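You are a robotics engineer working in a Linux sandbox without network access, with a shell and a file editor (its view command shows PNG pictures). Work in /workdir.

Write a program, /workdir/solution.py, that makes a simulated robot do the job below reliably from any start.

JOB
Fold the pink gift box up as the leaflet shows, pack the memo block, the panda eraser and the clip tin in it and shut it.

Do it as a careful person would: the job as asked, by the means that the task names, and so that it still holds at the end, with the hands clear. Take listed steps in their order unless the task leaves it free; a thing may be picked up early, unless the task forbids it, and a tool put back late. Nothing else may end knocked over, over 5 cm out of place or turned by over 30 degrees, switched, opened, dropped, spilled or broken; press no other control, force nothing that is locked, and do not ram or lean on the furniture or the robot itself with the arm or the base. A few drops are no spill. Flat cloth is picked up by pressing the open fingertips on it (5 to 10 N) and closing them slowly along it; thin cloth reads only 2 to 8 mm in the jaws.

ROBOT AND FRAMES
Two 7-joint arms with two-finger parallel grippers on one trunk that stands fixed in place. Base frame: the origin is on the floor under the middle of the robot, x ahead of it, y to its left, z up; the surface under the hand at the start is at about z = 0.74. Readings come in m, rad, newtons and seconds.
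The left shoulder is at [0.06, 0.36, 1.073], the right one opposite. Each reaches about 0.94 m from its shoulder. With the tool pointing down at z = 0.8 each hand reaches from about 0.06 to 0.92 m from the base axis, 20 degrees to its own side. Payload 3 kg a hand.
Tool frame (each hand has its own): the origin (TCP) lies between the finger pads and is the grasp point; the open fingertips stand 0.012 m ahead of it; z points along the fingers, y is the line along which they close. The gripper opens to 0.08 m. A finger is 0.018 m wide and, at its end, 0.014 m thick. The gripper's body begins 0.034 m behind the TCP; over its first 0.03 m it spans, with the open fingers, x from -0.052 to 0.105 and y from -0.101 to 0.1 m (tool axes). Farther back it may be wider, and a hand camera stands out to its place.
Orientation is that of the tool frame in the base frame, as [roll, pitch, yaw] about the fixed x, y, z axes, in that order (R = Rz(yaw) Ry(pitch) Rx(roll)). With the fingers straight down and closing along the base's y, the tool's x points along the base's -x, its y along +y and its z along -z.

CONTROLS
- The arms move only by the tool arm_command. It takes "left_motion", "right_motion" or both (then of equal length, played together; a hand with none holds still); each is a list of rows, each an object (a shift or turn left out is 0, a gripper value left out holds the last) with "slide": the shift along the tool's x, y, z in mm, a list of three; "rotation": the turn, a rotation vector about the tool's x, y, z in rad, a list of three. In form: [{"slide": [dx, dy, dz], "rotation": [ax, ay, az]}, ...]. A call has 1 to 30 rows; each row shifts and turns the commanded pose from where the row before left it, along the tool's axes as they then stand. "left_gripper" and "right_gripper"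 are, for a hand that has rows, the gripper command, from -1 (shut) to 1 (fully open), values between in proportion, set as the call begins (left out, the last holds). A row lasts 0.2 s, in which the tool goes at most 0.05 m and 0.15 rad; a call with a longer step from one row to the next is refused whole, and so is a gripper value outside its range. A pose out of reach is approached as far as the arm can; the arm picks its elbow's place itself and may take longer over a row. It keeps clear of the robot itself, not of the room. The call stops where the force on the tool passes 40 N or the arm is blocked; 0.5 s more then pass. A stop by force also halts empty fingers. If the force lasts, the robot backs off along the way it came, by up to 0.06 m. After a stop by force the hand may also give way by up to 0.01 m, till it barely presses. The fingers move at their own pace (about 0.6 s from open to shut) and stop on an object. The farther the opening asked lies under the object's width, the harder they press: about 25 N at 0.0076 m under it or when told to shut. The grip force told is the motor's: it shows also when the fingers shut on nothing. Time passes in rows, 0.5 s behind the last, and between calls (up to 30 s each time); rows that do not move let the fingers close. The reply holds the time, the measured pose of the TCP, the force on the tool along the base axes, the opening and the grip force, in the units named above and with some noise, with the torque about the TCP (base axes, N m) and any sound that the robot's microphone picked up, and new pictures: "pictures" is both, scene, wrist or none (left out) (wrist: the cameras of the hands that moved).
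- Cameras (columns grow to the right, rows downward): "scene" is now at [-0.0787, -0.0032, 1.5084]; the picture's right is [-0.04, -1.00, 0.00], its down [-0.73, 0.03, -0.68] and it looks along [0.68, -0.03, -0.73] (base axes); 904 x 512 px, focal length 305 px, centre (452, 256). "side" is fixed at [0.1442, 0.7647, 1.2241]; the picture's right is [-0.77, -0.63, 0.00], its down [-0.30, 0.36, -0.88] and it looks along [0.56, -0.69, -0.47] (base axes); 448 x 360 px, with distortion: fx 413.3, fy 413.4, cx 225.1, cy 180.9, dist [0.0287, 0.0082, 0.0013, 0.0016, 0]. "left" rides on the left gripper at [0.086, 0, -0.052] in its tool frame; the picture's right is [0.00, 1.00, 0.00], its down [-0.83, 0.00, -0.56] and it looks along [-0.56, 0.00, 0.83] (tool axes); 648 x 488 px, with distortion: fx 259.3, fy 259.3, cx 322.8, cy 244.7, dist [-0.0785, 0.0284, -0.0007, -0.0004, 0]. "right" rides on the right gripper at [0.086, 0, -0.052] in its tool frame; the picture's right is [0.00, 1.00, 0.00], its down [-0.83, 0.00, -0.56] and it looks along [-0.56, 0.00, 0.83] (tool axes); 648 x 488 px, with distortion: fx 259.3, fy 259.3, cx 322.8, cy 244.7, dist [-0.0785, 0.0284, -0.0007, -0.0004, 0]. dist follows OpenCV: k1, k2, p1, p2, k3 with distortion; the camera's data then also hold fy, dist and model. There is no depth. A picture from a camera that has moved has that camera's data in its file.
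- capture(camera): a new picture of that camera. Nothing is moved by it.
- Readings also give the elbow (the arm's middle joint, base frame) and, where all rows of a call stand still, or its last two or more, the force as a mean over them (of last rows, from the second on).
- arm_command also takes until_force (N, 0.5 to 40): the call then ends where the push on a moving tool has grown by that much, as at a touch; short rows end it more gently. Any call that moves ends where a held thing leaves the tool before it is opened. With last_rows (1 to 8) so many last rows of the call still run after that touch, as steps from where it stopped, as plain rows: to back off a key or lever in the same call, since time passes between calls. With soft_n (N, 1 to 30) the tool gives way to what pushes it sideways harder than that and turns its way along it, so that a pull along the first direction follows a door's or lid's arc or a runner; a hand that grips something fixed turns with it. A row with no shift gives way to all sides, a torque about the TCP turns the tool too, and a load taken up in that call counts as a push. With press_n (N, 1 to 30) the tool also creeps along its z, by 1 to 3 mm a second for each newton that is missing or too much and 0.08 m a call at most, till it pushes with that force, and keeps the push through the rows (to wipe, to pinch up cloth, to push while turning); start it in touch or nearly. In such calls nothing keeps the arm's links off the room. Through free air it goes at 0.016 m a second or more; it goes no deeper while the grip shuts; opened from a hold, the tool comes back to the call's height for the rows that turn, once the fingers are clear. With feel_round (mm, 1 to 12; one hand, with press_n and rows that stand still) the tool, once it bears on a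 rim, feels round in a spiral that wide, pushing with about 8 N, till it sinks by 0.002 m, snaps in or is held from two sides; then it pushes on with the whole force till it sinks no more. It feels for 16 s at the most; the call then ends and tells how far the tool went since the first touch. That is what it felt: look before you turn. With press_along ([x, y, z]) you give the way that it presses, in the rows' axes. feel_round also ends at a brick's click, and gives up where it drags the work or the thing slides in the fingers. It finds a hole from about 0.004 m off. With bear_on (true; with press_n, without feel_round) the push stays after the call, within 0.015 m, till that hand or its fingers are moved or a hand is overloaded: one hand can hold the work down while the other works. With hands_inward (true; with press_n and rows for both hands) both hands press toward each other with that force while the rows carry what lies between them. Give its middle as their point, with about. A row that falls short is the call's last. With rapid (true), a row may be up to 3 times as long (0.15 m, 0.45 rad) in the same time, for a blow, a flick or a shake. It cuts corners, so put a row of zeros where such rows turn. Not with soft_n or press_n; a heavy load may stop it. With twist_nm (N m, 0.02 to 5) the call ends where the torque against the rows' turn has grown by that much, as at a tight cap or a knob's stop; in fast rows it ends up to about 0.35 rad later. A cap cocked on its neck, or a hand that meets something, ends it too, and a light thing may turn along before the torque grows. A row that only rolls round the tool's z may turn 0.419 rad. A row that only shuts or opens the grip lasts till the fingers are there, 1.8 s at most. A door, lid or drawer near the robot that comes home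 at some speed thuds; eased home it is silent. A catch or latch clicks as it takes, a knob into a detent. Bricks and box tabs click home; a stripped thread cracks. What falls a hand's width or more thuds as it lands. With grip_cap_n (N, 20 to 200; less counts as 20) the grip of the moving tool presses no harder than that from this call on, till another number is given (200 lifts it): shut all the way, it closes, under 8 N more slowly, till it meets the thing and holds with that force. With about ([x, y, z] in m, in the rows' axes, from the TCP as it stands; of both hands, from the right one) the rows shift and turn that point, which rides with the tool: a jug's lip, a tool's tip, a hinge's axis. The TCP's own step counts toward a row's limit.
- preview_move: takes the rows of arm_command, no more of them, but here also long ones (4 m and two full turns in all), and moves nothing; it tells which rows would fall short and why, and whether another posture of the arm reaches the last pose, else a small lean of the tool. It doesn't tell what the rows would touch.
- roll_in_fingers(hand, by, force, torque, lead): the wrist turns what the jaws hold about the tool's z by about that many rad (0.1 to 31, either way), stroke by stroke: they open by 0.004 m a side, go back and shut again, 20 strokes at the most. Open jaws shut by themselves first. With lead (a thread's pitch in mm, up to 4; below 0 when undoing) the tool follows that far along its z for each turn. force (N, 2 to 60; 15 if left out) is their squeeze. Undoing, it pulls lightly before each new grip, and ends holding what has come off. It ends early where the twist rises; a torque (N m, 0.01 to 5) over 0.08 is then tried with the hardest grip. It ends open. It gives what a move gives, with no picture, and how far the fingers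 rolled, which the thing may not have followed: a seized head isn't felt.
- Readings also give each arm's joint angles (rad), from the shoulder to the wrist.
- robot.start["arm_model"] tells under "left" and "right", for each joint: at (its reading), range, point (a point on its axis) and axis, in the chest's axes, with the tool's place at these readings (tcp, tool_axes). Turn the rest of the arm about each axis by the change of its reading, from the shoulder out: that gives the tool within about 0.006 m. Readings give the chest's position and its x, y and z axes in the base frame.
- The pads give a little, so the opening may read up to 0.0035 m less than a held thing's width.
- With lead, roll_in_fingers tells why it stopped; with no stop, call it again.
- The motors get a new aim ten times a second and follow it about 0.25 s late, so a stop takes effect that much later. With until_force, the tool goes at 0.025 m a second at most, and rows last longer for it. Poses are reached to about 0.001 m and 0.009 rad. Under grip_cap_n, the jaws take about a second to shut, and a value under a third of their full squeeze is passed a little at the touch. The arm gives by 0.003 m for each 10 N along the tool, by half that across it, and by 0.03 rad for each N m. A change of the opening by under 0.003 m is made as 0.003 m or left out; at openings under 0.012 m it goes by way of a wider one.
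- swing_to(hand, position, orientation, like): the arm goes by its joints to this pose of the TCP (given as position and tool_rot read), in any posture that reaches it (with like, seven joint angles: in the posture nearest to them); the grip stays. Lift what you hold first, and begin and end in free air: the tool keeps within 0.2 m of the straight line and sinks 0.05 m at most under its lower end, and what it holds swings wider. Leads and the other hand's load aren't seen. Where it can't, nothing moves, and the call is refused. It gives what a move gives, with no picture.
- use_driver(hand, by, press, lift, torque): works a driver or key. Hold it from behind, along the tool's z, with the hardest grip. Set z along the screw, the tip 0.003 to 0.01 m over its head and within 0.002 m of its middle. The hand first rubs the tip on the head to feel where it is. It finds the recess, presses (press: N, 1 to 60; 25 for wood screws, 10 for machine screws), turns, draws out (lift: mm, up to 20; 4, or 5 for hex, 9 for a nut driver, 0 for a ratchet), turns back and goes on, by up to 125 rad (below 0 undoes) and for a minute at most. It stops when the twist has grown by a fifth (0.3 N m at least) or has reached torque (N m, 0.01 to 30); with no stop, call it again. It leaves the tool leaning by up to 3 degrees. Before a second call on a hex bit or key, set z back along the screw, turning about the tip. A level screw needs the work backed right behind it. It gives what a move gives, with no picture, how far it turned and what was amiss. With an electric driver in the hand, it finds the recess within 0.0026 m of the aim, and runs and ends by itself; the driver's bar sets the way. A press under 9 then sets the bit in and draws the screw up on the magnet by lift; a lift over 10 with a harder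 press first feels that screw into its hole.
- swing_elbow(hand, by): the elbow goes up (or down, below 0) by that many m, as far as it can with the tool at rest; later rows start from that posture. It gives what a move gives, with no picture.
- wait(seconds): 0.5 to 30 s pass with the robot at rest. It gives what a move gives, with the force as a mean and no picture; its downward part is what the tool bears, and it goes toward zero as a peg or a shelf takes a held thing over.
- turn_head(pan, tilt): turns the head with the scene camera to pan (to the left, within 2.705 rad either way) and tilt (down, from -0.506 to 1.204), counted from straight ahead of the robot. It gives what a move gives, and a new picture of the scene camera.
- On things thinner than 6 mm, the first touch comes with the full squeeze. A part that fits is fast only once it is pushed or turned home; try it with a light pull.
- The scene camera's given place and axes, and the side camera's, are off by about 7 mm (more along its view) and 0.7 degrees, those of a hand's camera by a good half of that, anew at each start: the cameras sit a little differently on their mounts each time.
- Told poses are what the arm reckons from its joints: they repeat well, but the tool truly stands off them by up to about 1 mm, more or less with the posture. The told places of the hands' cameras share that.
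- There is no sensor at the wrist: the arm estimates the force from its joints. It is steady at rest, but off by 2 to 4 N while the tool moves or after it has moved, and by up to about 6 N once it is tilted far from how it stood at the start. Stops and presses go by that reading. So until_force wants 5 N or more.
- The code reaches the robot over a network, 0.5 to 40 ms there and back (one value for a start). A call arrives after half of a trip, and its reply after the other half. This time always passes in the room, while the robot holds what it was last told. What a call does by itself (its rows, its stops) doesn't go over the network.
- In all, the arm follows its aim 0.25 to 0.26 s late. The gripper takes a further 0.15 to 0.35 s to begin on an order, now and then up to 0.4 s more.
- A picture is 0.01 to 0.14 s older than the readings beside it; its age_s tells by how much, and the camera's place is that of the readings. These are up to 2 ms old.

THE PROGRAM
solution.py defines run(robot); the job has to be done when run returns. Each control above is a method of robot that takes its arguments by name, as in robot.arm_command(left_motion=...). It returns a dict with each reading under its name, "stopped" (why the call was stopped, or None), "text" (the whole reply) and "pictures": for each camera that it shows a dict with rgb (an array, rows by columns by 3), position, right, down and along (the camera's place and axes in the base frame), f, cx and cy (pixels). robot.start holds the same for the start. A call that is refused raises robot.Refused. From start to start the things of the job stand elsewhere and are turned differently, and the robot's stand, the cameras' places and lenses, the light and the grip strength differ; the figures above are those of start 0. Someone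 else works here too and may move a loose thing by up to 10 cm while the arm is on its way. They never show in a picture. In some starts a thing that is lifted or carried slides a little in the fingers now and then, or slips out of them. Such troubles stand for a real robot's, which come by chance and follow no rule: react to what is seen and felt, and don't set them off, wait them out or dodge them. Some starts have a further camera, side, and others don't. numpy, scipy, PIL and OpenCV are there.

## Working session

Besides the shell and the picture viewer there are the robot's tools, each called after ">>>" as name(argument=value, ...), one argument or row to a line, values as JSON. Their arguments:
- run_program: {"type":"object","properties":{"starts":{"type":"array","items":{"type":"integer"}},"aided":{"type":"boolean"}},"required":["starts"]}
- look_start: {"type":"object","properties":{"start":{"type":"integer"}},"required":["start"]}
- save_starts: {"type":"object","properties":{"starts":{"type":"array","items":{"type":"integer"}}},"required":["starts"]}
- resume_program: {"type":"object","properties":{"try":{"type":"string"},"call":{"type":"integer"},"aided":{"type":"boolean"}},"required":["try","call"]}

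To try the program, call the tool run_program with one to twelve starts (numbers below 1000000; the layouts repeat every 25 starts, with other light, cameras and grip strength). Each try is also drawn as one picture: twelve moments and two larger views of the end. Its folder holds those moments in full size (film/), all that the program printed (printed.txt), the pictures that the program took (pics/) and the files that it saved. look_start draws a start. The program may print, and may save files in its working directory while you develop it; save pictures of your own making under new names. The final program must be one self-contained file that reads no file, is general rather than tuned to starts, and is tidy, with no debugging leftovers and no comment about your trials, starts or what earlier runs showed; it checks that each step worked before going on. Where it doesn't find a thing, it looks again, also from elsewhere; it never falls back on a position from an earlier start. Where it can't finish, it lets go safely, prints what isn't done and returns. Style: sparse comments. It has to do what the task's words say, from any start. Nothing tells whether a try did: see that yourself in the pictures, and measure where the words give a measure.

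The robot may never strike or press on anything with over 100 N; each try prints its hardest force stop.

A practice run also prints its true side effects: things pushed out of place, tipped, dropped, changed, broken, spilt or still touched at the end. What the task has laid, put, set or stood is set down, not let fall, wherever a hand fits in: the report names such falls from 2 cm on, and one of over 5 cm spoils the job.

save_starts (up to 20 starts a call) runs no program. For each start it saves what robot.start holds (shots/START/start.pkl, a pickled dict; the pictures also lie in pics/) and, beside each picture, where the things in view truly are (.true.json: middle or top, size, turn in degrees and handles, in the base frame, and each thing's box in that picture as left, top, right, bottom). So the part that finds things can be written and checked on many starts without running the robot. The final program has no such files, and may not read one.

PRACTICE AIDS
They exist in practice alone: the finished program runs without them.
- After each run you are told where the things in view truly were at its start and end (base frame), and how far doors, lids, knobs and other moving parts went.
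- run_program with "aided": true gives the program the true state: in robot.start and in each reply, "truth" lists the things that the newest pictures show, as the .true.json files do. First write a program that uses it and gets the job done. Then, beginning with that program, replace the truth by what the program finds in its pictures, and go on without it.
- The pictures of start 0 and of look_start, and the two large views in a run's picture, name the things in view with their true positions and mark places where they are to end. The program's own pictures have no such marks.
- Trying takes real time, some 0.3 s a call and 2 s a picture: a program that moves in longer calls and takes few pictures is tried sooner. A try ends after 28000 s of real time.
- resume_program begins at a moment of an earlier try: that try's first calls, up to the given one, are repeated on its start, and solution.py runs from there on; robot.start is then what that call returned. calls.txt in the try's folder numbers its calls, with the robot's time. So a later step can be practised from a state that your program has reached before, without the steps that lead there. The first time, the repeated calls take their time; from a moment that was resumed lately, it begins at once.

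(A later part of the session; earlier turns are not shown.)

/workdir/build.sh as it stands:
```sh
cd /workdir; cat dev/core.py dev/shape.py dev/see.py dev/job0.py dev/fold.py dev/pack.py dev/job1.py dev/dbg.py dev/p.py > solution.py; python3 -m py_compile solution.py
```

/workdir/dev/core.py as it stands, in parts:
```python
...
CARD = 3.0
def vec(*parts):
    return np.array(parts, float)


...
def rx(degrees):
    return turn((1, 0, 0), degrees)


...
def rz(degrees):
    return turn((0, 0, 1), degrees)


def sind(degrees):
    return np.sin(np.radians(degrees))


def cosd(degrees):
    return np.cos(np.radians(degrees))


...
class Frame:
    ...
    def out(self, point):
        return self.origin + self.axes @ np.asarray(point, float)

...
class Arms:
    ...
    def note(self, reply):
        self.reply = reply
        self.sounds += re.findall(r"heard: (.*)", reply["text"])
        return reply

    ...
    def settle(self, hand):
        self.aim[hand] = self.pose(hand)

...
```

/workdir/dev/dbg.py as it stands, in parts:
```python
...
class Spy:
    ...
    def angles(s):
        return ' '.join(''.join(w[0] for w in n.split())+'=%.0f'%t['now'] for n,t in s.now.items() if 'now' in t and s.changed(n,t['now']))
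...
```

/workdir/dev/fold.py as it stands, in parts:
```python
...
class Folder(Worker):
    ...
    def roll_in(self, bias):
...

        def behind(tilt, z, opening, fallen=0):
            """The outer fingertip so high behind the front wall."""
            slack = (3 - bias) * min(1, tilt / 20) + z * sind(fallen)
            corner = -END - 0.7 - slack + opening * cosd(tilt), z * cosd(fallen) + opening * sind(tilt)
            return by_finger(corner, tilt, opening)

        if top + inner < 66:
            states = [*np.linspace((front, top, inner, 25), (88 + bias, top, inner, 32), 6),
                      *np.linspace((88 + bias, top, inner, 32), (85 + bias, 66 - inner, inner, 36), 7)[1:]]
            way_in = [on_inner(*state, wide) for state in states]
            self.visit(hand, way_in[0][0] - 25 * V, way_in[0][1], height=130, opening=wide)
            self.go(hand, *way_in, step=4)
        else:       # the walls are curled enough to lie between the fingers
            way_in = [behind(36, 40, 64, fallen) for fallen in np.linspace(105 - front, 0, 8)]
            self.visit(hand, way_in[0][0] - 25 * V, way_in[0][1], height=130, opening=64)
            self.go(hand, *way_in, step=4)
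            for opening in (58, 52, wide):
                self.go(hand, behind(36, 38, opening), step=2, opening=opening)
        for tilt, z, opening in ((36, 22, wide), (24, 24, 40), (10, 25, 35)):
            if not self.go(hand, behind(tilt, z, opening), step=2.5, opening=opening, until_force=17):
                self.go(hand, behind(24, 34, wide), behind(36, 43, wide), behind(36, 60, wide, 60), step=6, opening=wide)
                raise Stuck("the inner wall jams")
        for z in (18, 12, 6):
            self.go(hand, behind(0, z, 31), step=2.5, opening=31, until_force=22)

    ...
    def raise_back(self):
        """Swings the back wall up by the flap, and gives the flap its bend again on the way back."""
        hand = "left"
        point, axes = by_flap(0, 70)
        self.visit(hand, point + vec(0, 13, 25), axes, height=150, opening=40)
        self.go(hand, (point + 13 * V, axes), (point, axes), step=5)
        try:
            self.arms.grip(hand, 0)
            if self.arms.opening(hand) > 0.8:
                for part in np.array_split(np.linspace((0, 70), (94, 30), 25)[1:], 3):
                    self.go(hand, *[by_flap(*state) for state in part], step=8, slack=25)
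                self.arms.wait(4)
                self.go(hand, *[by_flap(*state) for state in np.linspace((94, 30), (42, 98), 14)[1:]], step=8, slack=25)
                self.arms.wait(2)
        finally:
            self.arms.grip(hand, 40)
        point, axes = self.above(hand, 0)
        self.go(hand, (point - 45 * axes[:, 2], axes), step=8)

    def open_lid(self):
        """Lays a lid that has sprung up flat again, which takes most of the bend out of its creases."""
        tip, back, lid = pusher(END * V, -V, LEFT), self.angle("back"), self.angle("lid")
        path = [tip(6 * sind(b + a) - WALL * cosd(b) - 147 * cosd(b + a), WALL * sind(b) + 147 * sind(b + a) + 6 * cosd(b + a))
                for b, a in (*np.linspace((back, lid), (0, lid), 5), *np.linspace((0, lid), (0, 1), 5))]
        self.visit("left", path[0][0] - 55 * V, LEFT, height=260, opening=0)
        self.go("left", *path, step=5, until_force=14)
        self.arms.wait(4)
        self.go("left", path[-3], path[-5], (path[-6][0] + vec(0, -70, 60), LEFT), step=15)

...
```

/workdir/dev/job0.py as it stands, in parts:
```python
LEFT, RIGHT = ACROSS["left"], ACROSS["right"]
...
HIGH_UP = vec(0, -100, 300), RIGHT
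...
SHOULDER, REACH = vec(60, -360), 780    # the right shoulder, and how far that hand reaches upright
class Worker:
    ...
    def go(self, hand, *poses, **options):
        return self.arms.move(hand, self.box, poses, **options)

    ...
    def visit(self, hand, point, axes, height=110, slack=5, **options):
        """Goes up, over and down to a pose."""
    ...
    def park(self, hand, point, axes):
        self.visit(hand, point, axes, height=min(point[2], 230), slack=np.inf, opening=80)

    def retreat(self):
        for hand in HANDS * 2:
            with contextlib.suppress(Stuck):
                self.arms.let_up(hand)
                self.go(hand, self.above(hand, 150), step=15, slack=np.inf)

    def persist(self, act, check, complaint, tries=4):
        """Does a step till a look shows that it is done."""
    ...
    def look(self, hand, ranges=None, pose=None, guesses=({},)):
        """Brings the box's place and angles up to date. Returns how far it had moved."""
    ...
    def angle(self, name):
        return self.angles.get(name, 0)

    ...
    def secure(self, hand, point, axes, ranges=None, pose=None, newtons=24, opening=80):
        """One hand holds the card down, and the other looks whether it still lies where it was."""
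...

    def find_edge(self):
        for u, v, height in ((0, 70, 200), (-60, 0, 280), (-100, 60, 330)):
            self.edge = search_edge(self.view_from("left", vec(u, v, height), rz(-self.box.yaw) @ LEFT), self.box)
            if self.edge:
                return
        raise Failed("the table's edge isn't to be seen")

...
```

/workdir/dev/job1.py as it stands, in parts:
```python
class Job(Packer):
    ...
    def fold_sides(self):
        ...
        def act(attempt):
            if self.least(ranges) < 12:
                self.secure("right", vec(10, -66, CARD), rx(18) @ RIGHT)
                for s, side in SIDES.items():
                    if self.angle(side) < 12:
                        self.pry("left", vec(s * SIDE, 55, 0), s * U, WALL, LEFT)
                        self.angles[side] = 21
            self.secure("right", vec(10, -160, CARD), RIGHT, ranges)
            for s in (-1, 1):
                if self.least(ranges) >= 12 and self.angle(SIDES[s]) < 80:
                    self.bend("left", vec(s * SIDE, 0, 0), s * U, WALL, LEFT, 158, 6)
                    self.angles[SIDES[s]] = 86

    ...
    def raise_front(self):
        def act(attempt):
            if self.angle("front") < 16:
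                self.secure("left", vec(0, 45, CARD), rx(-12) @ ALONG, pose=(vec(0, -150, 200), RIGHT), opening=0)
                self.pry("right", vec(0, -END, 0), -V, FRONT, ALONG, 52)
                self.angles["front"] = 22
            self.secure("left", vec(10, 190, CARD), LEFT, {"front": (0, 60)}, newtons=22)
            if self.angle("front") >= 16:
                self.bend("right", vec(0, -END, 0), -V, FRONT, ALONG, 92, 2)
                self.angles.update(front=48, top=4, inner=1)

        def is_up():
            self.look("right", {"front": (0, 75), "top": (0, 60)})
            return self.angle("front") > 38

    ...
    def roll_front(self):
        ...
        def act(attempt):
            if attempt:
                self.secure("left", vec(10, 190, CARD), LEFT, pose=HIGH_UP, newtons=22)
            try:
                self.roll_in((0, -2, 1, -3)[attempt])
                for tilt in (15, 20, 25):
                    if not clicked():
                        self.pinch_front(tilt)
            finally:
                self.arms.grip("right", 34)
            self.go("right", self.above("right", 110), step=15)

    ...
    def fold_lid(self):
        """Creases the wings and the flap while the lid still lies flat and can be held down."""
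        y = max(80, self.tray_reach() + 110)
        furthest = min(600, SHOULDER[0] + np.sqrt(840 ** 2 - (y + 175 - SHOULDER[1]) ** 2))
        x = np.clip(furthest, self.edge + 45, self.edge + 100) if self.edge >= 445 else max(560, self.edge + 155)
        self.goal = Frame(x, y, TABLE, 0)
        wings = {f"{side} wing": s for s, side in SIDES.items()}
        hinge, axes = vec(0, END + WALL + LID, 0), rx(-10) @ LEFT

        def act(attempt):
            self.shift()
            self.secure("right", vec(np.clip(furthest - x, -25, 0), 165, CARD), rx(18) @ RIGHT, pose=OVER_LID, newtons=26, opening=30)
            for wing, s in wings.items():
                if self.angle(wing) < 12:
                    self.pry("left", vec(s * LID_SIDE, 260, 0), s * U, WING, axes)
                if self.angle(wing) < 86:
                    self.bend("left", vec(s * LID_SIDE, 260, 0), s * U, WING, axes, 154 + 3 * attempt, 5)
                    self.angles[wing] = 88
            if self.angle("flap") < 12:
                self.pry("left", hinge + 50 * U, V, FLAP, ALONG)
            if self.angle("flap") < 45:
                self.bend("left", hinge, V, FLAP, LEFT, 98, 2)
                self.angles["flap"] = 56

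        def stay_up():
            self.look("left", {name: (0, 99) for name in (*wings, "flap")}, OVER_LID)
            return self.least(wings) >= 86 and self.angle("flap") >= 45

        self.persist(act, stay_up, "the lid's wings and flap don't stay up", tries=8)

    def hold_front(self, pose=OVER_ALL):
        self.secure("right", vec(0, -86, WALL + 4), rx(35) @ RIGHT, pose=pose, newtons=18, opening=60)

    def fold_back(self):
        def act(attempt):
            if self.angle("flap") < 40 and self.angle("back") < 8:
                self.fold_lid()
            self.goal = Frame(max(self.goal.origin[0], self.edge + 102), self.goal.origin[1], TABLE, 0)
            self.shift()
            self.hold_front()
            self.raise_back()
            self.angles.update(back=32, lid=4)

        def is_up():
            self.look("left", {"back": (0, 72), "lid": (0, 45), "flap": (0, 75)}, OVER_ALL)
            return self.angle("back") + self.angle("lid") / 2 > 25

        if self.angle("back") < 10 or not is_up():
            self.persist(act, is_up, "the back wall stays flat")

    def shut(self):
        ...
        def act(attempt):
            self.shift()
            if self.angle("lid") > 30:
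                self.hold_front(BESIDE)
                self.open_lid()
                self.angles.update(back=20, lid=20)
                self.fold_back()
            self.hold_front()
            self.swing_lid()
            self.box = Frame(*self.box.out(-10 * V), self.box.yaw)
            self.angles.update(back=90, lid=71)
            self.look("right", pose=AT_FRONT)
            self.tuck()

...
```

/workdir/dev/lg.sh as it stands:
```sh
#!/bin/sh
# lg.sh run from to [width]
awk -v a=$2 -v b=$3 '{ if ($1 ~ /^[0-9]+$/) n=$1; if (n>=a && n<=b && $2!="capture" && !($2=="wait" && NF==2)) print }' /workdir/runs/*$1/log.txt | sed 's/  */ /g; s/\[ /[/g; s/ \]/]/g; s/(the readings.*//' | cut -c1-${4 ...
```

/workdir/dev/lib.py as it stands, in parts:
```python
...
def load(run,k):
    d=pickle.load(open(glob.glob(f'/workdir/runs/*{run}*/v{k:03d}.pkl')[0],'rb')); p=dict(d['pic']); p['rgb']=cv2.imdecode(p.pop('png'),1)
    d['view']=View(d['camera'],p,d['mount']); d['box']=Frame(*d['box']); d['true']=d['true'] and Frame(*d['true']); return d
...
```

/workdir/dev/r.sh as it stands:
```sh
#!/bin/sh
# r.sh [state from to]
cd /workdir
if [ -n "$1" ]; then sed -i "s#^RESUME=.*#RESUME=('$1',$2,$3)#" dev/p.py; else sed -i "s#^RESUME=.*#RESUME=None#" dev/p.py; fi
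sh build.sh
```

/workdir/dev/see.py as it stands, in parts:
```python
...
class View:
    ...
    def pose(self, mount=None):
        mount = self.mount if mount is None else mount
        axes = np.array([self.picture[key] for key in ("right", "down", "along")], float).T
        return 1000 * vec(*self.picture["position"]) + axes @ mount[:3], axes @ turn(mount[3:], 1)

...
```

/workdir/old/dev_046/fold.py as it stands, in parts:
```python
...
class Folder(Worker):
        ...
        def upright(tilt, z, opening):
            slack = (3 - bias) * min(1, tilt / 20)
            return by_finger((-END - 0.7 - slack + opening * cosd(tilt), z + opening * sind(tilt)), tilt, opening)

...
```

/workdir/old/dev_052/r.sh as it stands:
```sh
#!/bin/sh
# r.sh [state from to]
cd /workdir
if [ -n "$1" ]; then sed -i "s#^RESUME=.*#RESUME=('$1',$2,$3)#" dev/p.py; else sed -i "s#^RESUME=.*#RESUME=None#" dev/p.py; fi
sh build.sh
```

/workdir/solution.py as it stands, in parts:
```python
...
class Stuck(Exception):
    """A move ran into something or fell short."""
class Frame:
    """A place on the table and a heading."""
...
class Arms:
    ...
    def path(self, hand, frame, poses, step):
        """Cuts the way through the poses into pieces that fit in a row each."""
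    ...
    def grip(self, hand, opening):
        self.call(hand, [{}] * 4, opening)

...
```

```bash
cd /workdir; python - <<'E'
def sub(p,*pairs):
    s=open(p).read()
    for a,b in pairs:
        assert s.count(a)==1,(p,a,s.count(a))
        s=s.replace(a,b)
    open(p,'w').write(s)
sub('dev/job0.py',
('''    def find_edge(self):
''','''    def find_edge(self):
        square = rz(-self.box.yaw)
        self.park("right", square @ vec(-30, -260, 220), square @ RIGHT)
'''),
('vec(u, v, height), rz(-self.box.yaw) @ LEFT), self.box)','vec(u, v, height), square @ LEFT), self.box)'),
('''    def retreat(self):
''','''    def elbow_out(self, point, axes):
        """Turns the left forearm away from the right one, with the hand at a pose."""
        self.visit("left", point, axes)
        if 1000 * self.arms.reply["left_elbow"][1] < (self.box.out(point)[1] - SHOULDER[1]) / 2 + 110:
            with contextlib.suppress(self.robot.Refused):
                self.arms.note(self.robot.swing_elbow(hand="left", by=-0.025))
                self.arms.settle("left")

    def retreat(self):
'''))
sub('dev/job1.py',
('''self.secure("right", vec(10, -160, CARD), RIGHT, ranges)''','''self.secure("right", vec(10, -160, CARD), rx(5) @ RIGHT, ranges)'''),
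('''s * U, WALL, LEFT, 158, 6)''','''s * U, WALL, rx(-8) @ LEFT, 158, 6)'''),
('''{"front": (0, 60)}, newtons=22)''','''{"front": (0, 60)}, newtons=15)'''),
('''pose=HIGH_UP, newtons=22)''','''pose=HIGH_UP, newtons=15)'''),
('''rx(-10) @ LEFT
''','''rx(-17) @ LEFT
'''),
('''            for wing, s in wings.items():
                if self.angle(wing) < 12:
''','''            for wing, s in wings.items():
                if s < 0 and self.angle(wing) < 86:
                    self.elbow_out(vec(-LID_SIDE - WING, 260, 110), axes)
                if self.angle(wing) < 12:
'''))
sub('dev/fold.py',
('''            way_in = [behind(36, 40, 64, fallen) for fallen in np.linspace(105 - front, 0, 8)]
            self.visit(hand, way_in[0][0] - 25 * V, way_in[0][1], height=130, opening=64)
            self.go(hand, *way_in, step=4)
            for opening in (58, 52, wide):
                self.go(hand, behind(36, 38, opening), step=2, opening=opening)
''','''            self.visit(hand, *behind(44, 46, wide, 53), height=130, opening=wide)
            self.go(hand, behind(44, 33, wide, 35), behind(44, 34, wide), step=4)
'''),
('''        else:       # the walls are curled enough to lie between the fingers
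''','''        else:       # the walls are curled enough to be taken straight from behind
'''),
('''        def behind(tilt, z, opening, fallen=0):
            """The outer fingertip so high behind the front wall."""
            slack = (3 - bias) * min(1, tilt / 20) + z * sind(fallen)
            corner = -END - 0.7 - slack + opening * cosd(tilt), z * cosd(fallen) + opening * sind(tilt)
''','''        def behind(tilt, z, opening, gap=0):
            """The outer fingertip so high behind the front wall."""
            slack = (3 - bias) * min(1, tilt / 20) + gap
            corner = -END - 0.7 - slack + opening * cosd(tilt), z + opening * sind(tilt)
'''),
('''behind(36, 43, wide), behind(36, 60, wide, 60), step=6''','''behind(36, 36, wide), behind(40, 36, wide, 45), step=6'''),
('np.linspace((0, 70), (94, 30), 25)','np.linspace((0, 70), (91, 25), 25)'),
('np.linspace((94, 30), (42, 98), 14)','np.linspace((91, 25), (42, 98), 14)'))
E
dev/lg.sh 053_start4 263 300 150 | head -50
```

```text
263 r [0.1 -98.7 299.4] F [0 1 -1] w80 |o2 [3 2 1] 0 iw=76 rs=87 ls=87 wt=5 heard: thud
FIT v28 right good 164 0.74 at [568.2 190.8] -0.5 doubt [0.4 0.7 0.1] err [-0.4 -0.7] -0.2 front=45(None) top=52(5.2) inner=25(76.5)
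266 r [0. -99.3 299.2] F [0 2 -1] w80 |o2 [1 1 1] 1 
267 l [11. 189.5 73.3] F [1 1 0] w80 |o2 [1 1 1] 1 
268 l [10.3 189.9 22.9] F [0 2 2] w80 |o2 [1 1 1] 1 
269 l [10.8 189.8 15.1] e[0.8 -0.2 6.4] F [1 3 3] w80 |o2 [1 1 2] 1 TOUCH
270 l [11. 189.8 14.8] F [-5 3 23] w80 |o2 [1 1 1] 1 
271 r [-0.3 -99.3 299.3] F [0 2 -1] w80 |o24 [1 1 1] 1 
FIT v29 right good 168 0.76 at [568.4 190.1] -0.5 doubt [0.3 0.7 0.1] err [-0.3 -1.4] -0.1 
274 r [-0.3 -126.4 47.7] F [1 1 2] w64 |o23 [1 2 2] 1 wt=22 iw=87 fw=42 
275 r [-0.6 -66.9 67.5] e[-0.6 -1.6 -0.8] F [1 -1 0] w64 |o23 [1 2 2] 1 iw=76 wt=17 fw=83 
276 r [-0.6 -69. 63.1] F [-1 0 1] w58 |o22 [1 2 1] 1 lfe=89 rfe=89 
277 r [-0.4 -71. 61.7] F [0 0 2] w52 |o23 [1 2 2] 1 
278 r [-0.5 -74.5 60.1] e[-0.5 -1.5 -0.6] F [1 0 2] w46 |o23 [1 2 2] 1 fw=82 
279 r [-1.1 -73.9 44.3] F [1 1 2] w45 |o23 [1 2 1] 1 iw=89 wt=26 fw=79 
280 r [-0.4 -71.3 42.7] F [0 1 1] w40 |o24 [1 2 1] 1 iw=95 wt=29 fw=81 ls=87 
281 r [-0.2 -69.3 39.5] F [1 2 2] w35 |o23 [1 2 1] 1 iw=104 fw=85 wt=32 ls=89 rs=89 
282 r [-0.2 -67.2 29.6] F [0 2 2] w31 |o24 [1 2 1] 1 iw=110 fw=88 wt=40 
283 r [-0.4 -67.2 23.1] F [0 2 1] w31 |o23 [1 2 2] 1 iw=111 
284 r [-0.2 -66.7 21.6] e[-0.2 0.1 3.9] F [-2 1 9] w31 |o23 [1 2 1] 1 iw=110 
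285 r [0.5 -76.2 20.9] e[0.5 -3.2 3.2] F [0 -4 8] w9/29N |o22 [2 2 1] 1 fw=91 iw=123 wt=56 lfe=90 rfe=90 
286 r [0.5 -76.2 20.7] e[0.5 -3.2 3.] F [-2 -5 8] w9/30N |o22 [2 2 1] 1 iw=121 wt=58 
287 r [0.5 -76.5 20.7] F [3 1 2] w9/30N |o22 [2 2 3] 1 1 l=5 bw=-6 
288 wait iw=121 wt=59
289 r [-0.2 -77.1 20.3] ea2 F [3 7 -1] w10/30N |o23 [1 2 4] 1 2 l=6 bw=-8 
291 r [-1.2 -78.2 19.9] e[-1.2 1.8 -1.] ea2 F [3 10 -1] w12/30N |o23 [1 1 4] -0 2 
293 r [-1.2 -77.7 20.4] e[-1.2 0.5 1.7] F [0 2 3] w9/30N |o22 [1 0 2] -0 iw=119 l=0 wt=60 bw=-0 
295 r [-0.5 -76.8 20.9] F [0 -1 4] w31 |o22 [1 0 1] -0 iw=110 wt=54 ls=88 
HARD at call 297
297 r [0.4 -76.9 20.4] e[0.4 -3.9 2.7] F [1 -1 0] w9/30N |o3 [2 1 2] -0 iw=119 wt=61 stopped in row 2 (left hand): the force on the tool passed its li
298 r [1.4 -76.4 21.3] F [0 0 2] w34 |o4 [2 1 1] -0 fw=89 iw=112 wt=51 
RETREAT Stuck('stopped in row 2 (left hand): the force on the tool passed its limit at 40 N (the r call 298
299 l [12.9 191.3 38.9] e[2.1 0.8 24.1] F [0 2 1] w80 |o3 [2 -1 1] -0 iw=111 wt=49 rs=88 
300 l [12.6 191.6 150.2] F [1 4 2] w80 |o3 [2 -1 1] -0 
```

```bash
cd /workdir; python - <<'E'
def sub(p,*pairs):
    s=open(p).read()
    for a,b in pairs:
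        assert s.count(a)==1,(p,a,s.count(a))
        s=s.replace(a,b)
    open(p,'w').write(s)
sub('dev/fold.py',
('''        """Lays a lid that has sprung up flat again, which takes most of the bend out of its creases."""''',
 '''        """Pushes a lid that has sprung up well back, or it would come down before the back wall is upright."""'''),
('*np.linspace((0, lid), (0, 1), 5))]','*np.linspace((0, lid), (0, 23), 4))]'),
('''path[-3], path[-5], (path[-6][0] + vec(0, -70, 60), LEFT), step=15)''','''path[-3], (path[-4][0] + vec(0, -70, 50), LEFT), step=15)'''))
sub('dev/job1.py',
('''                self.arms.grip("right", 34)
''','''                self.arms.grip("right", max(34, self.arms.opening("right") + 8))
'''),
('''            if self.angle("lid") > 30:
                self.hold_front(BESIDE)
                self.open_lid()
                self.angles.update(back=20, lid=20)
                self.fold_back()
            self.hold_front()
''','''            if self.angle("lid") > 38:
                self.hold_front(BESIDE)
                self.open_lid()
                self.angles.update(back=6, lid=30)
                self.look("left", {"back": (0, 45), "lid": (0, 45), "flap": (0, 75)}, OVER_ALL)
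            self.hold_front()
'''),
('''            if self.angle("flap") < 40 and self.angle("back") < 8:
                self.fold_lid()
            self.goal = Frame(max(self.goal.origin[0], self.edge + 102), self.goal.origin[1], TABLE, 0)
''','''            if self.angle("flap") < 40 and self.angle("back") < 8:
                self.fold_lid()
            self.goal = Frame(max(self.goal.origin[0], self.edge + 102), self.goal.origin[1], TABLE, 0)
'''),
('''        if self.angle("back") < 10 or not is_up():
            self.persist(act, is_up, "the back wall stays flat")''','''        self.persist(act, is_up, "the back wall stays flat")'''))
open('dev/fault.py','w').write('''s=open('/workdir/solution.py').read()
def sub(a,b):
    global s
    assert s.count(a)==1,a
    s=s.replace(a,b)
sub("for extra in (0, 2, 4):","for extra in self.extras():")
sub("""tip(92, 91), tip(88.5, 85), tip(82, 79.5), tip(74.5, 76), tip(63.5 - extra, 75), step=2)""","""*[tip(92, 91), tip(88.5, 85), tip(82, 79.5), tip(74.5, 76), tip(63.5 - extra, 75)][:1 if extra<0 else 9], step=2)""")
sub("""        for z in (18, 12, 6):
""","""        if self.fault('roll'): raise Stuck('injected')
        for z in (18, 12, 6):
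""")
sub("""    def retreat(s):
""","""    def fault(s,kind):
        mode=int(1e4*s.spy.start['left_position'][0])%3; done=s.__dict__.setdefault('faults',set())
        if kind in done or kind not in (('roll','local'),('outer',),('roll','outer'))[mode]: return False
        done.add(kind); say('INJECT',kind); return True
    def extras(s): return (-28,2,4) if s.fault('local') else (-28,) if s.fault('outer') else (0,2,4)
    def retreat(s):
""")
open('/workdir/solution.py','w').write(s)
''')
E
dev/r.sh; python dev/fault.py; python -c "import solution"; python - <<'E'
import pickle
print({n:int(1e4*pickle.load(open(f'/workdir/shots/{n}/start.pkl','rb'))['left_position'][0])%3 for n in range(25)})
E
```

```text
{0: 0, 1: 1, 2: 1, 3: 2, 4: 2, 5: 2, 6: 1, 7: 1, 8: 0, 9: 0, 10: 0, 11: 0, 12: 2, 13: 1, 14: 0, 15: 1, 16: 0, 17: 1, 18: 1, 19: 0, 20: 1, 21: 1, 22: 1, 23: 1, 24: 0}
```

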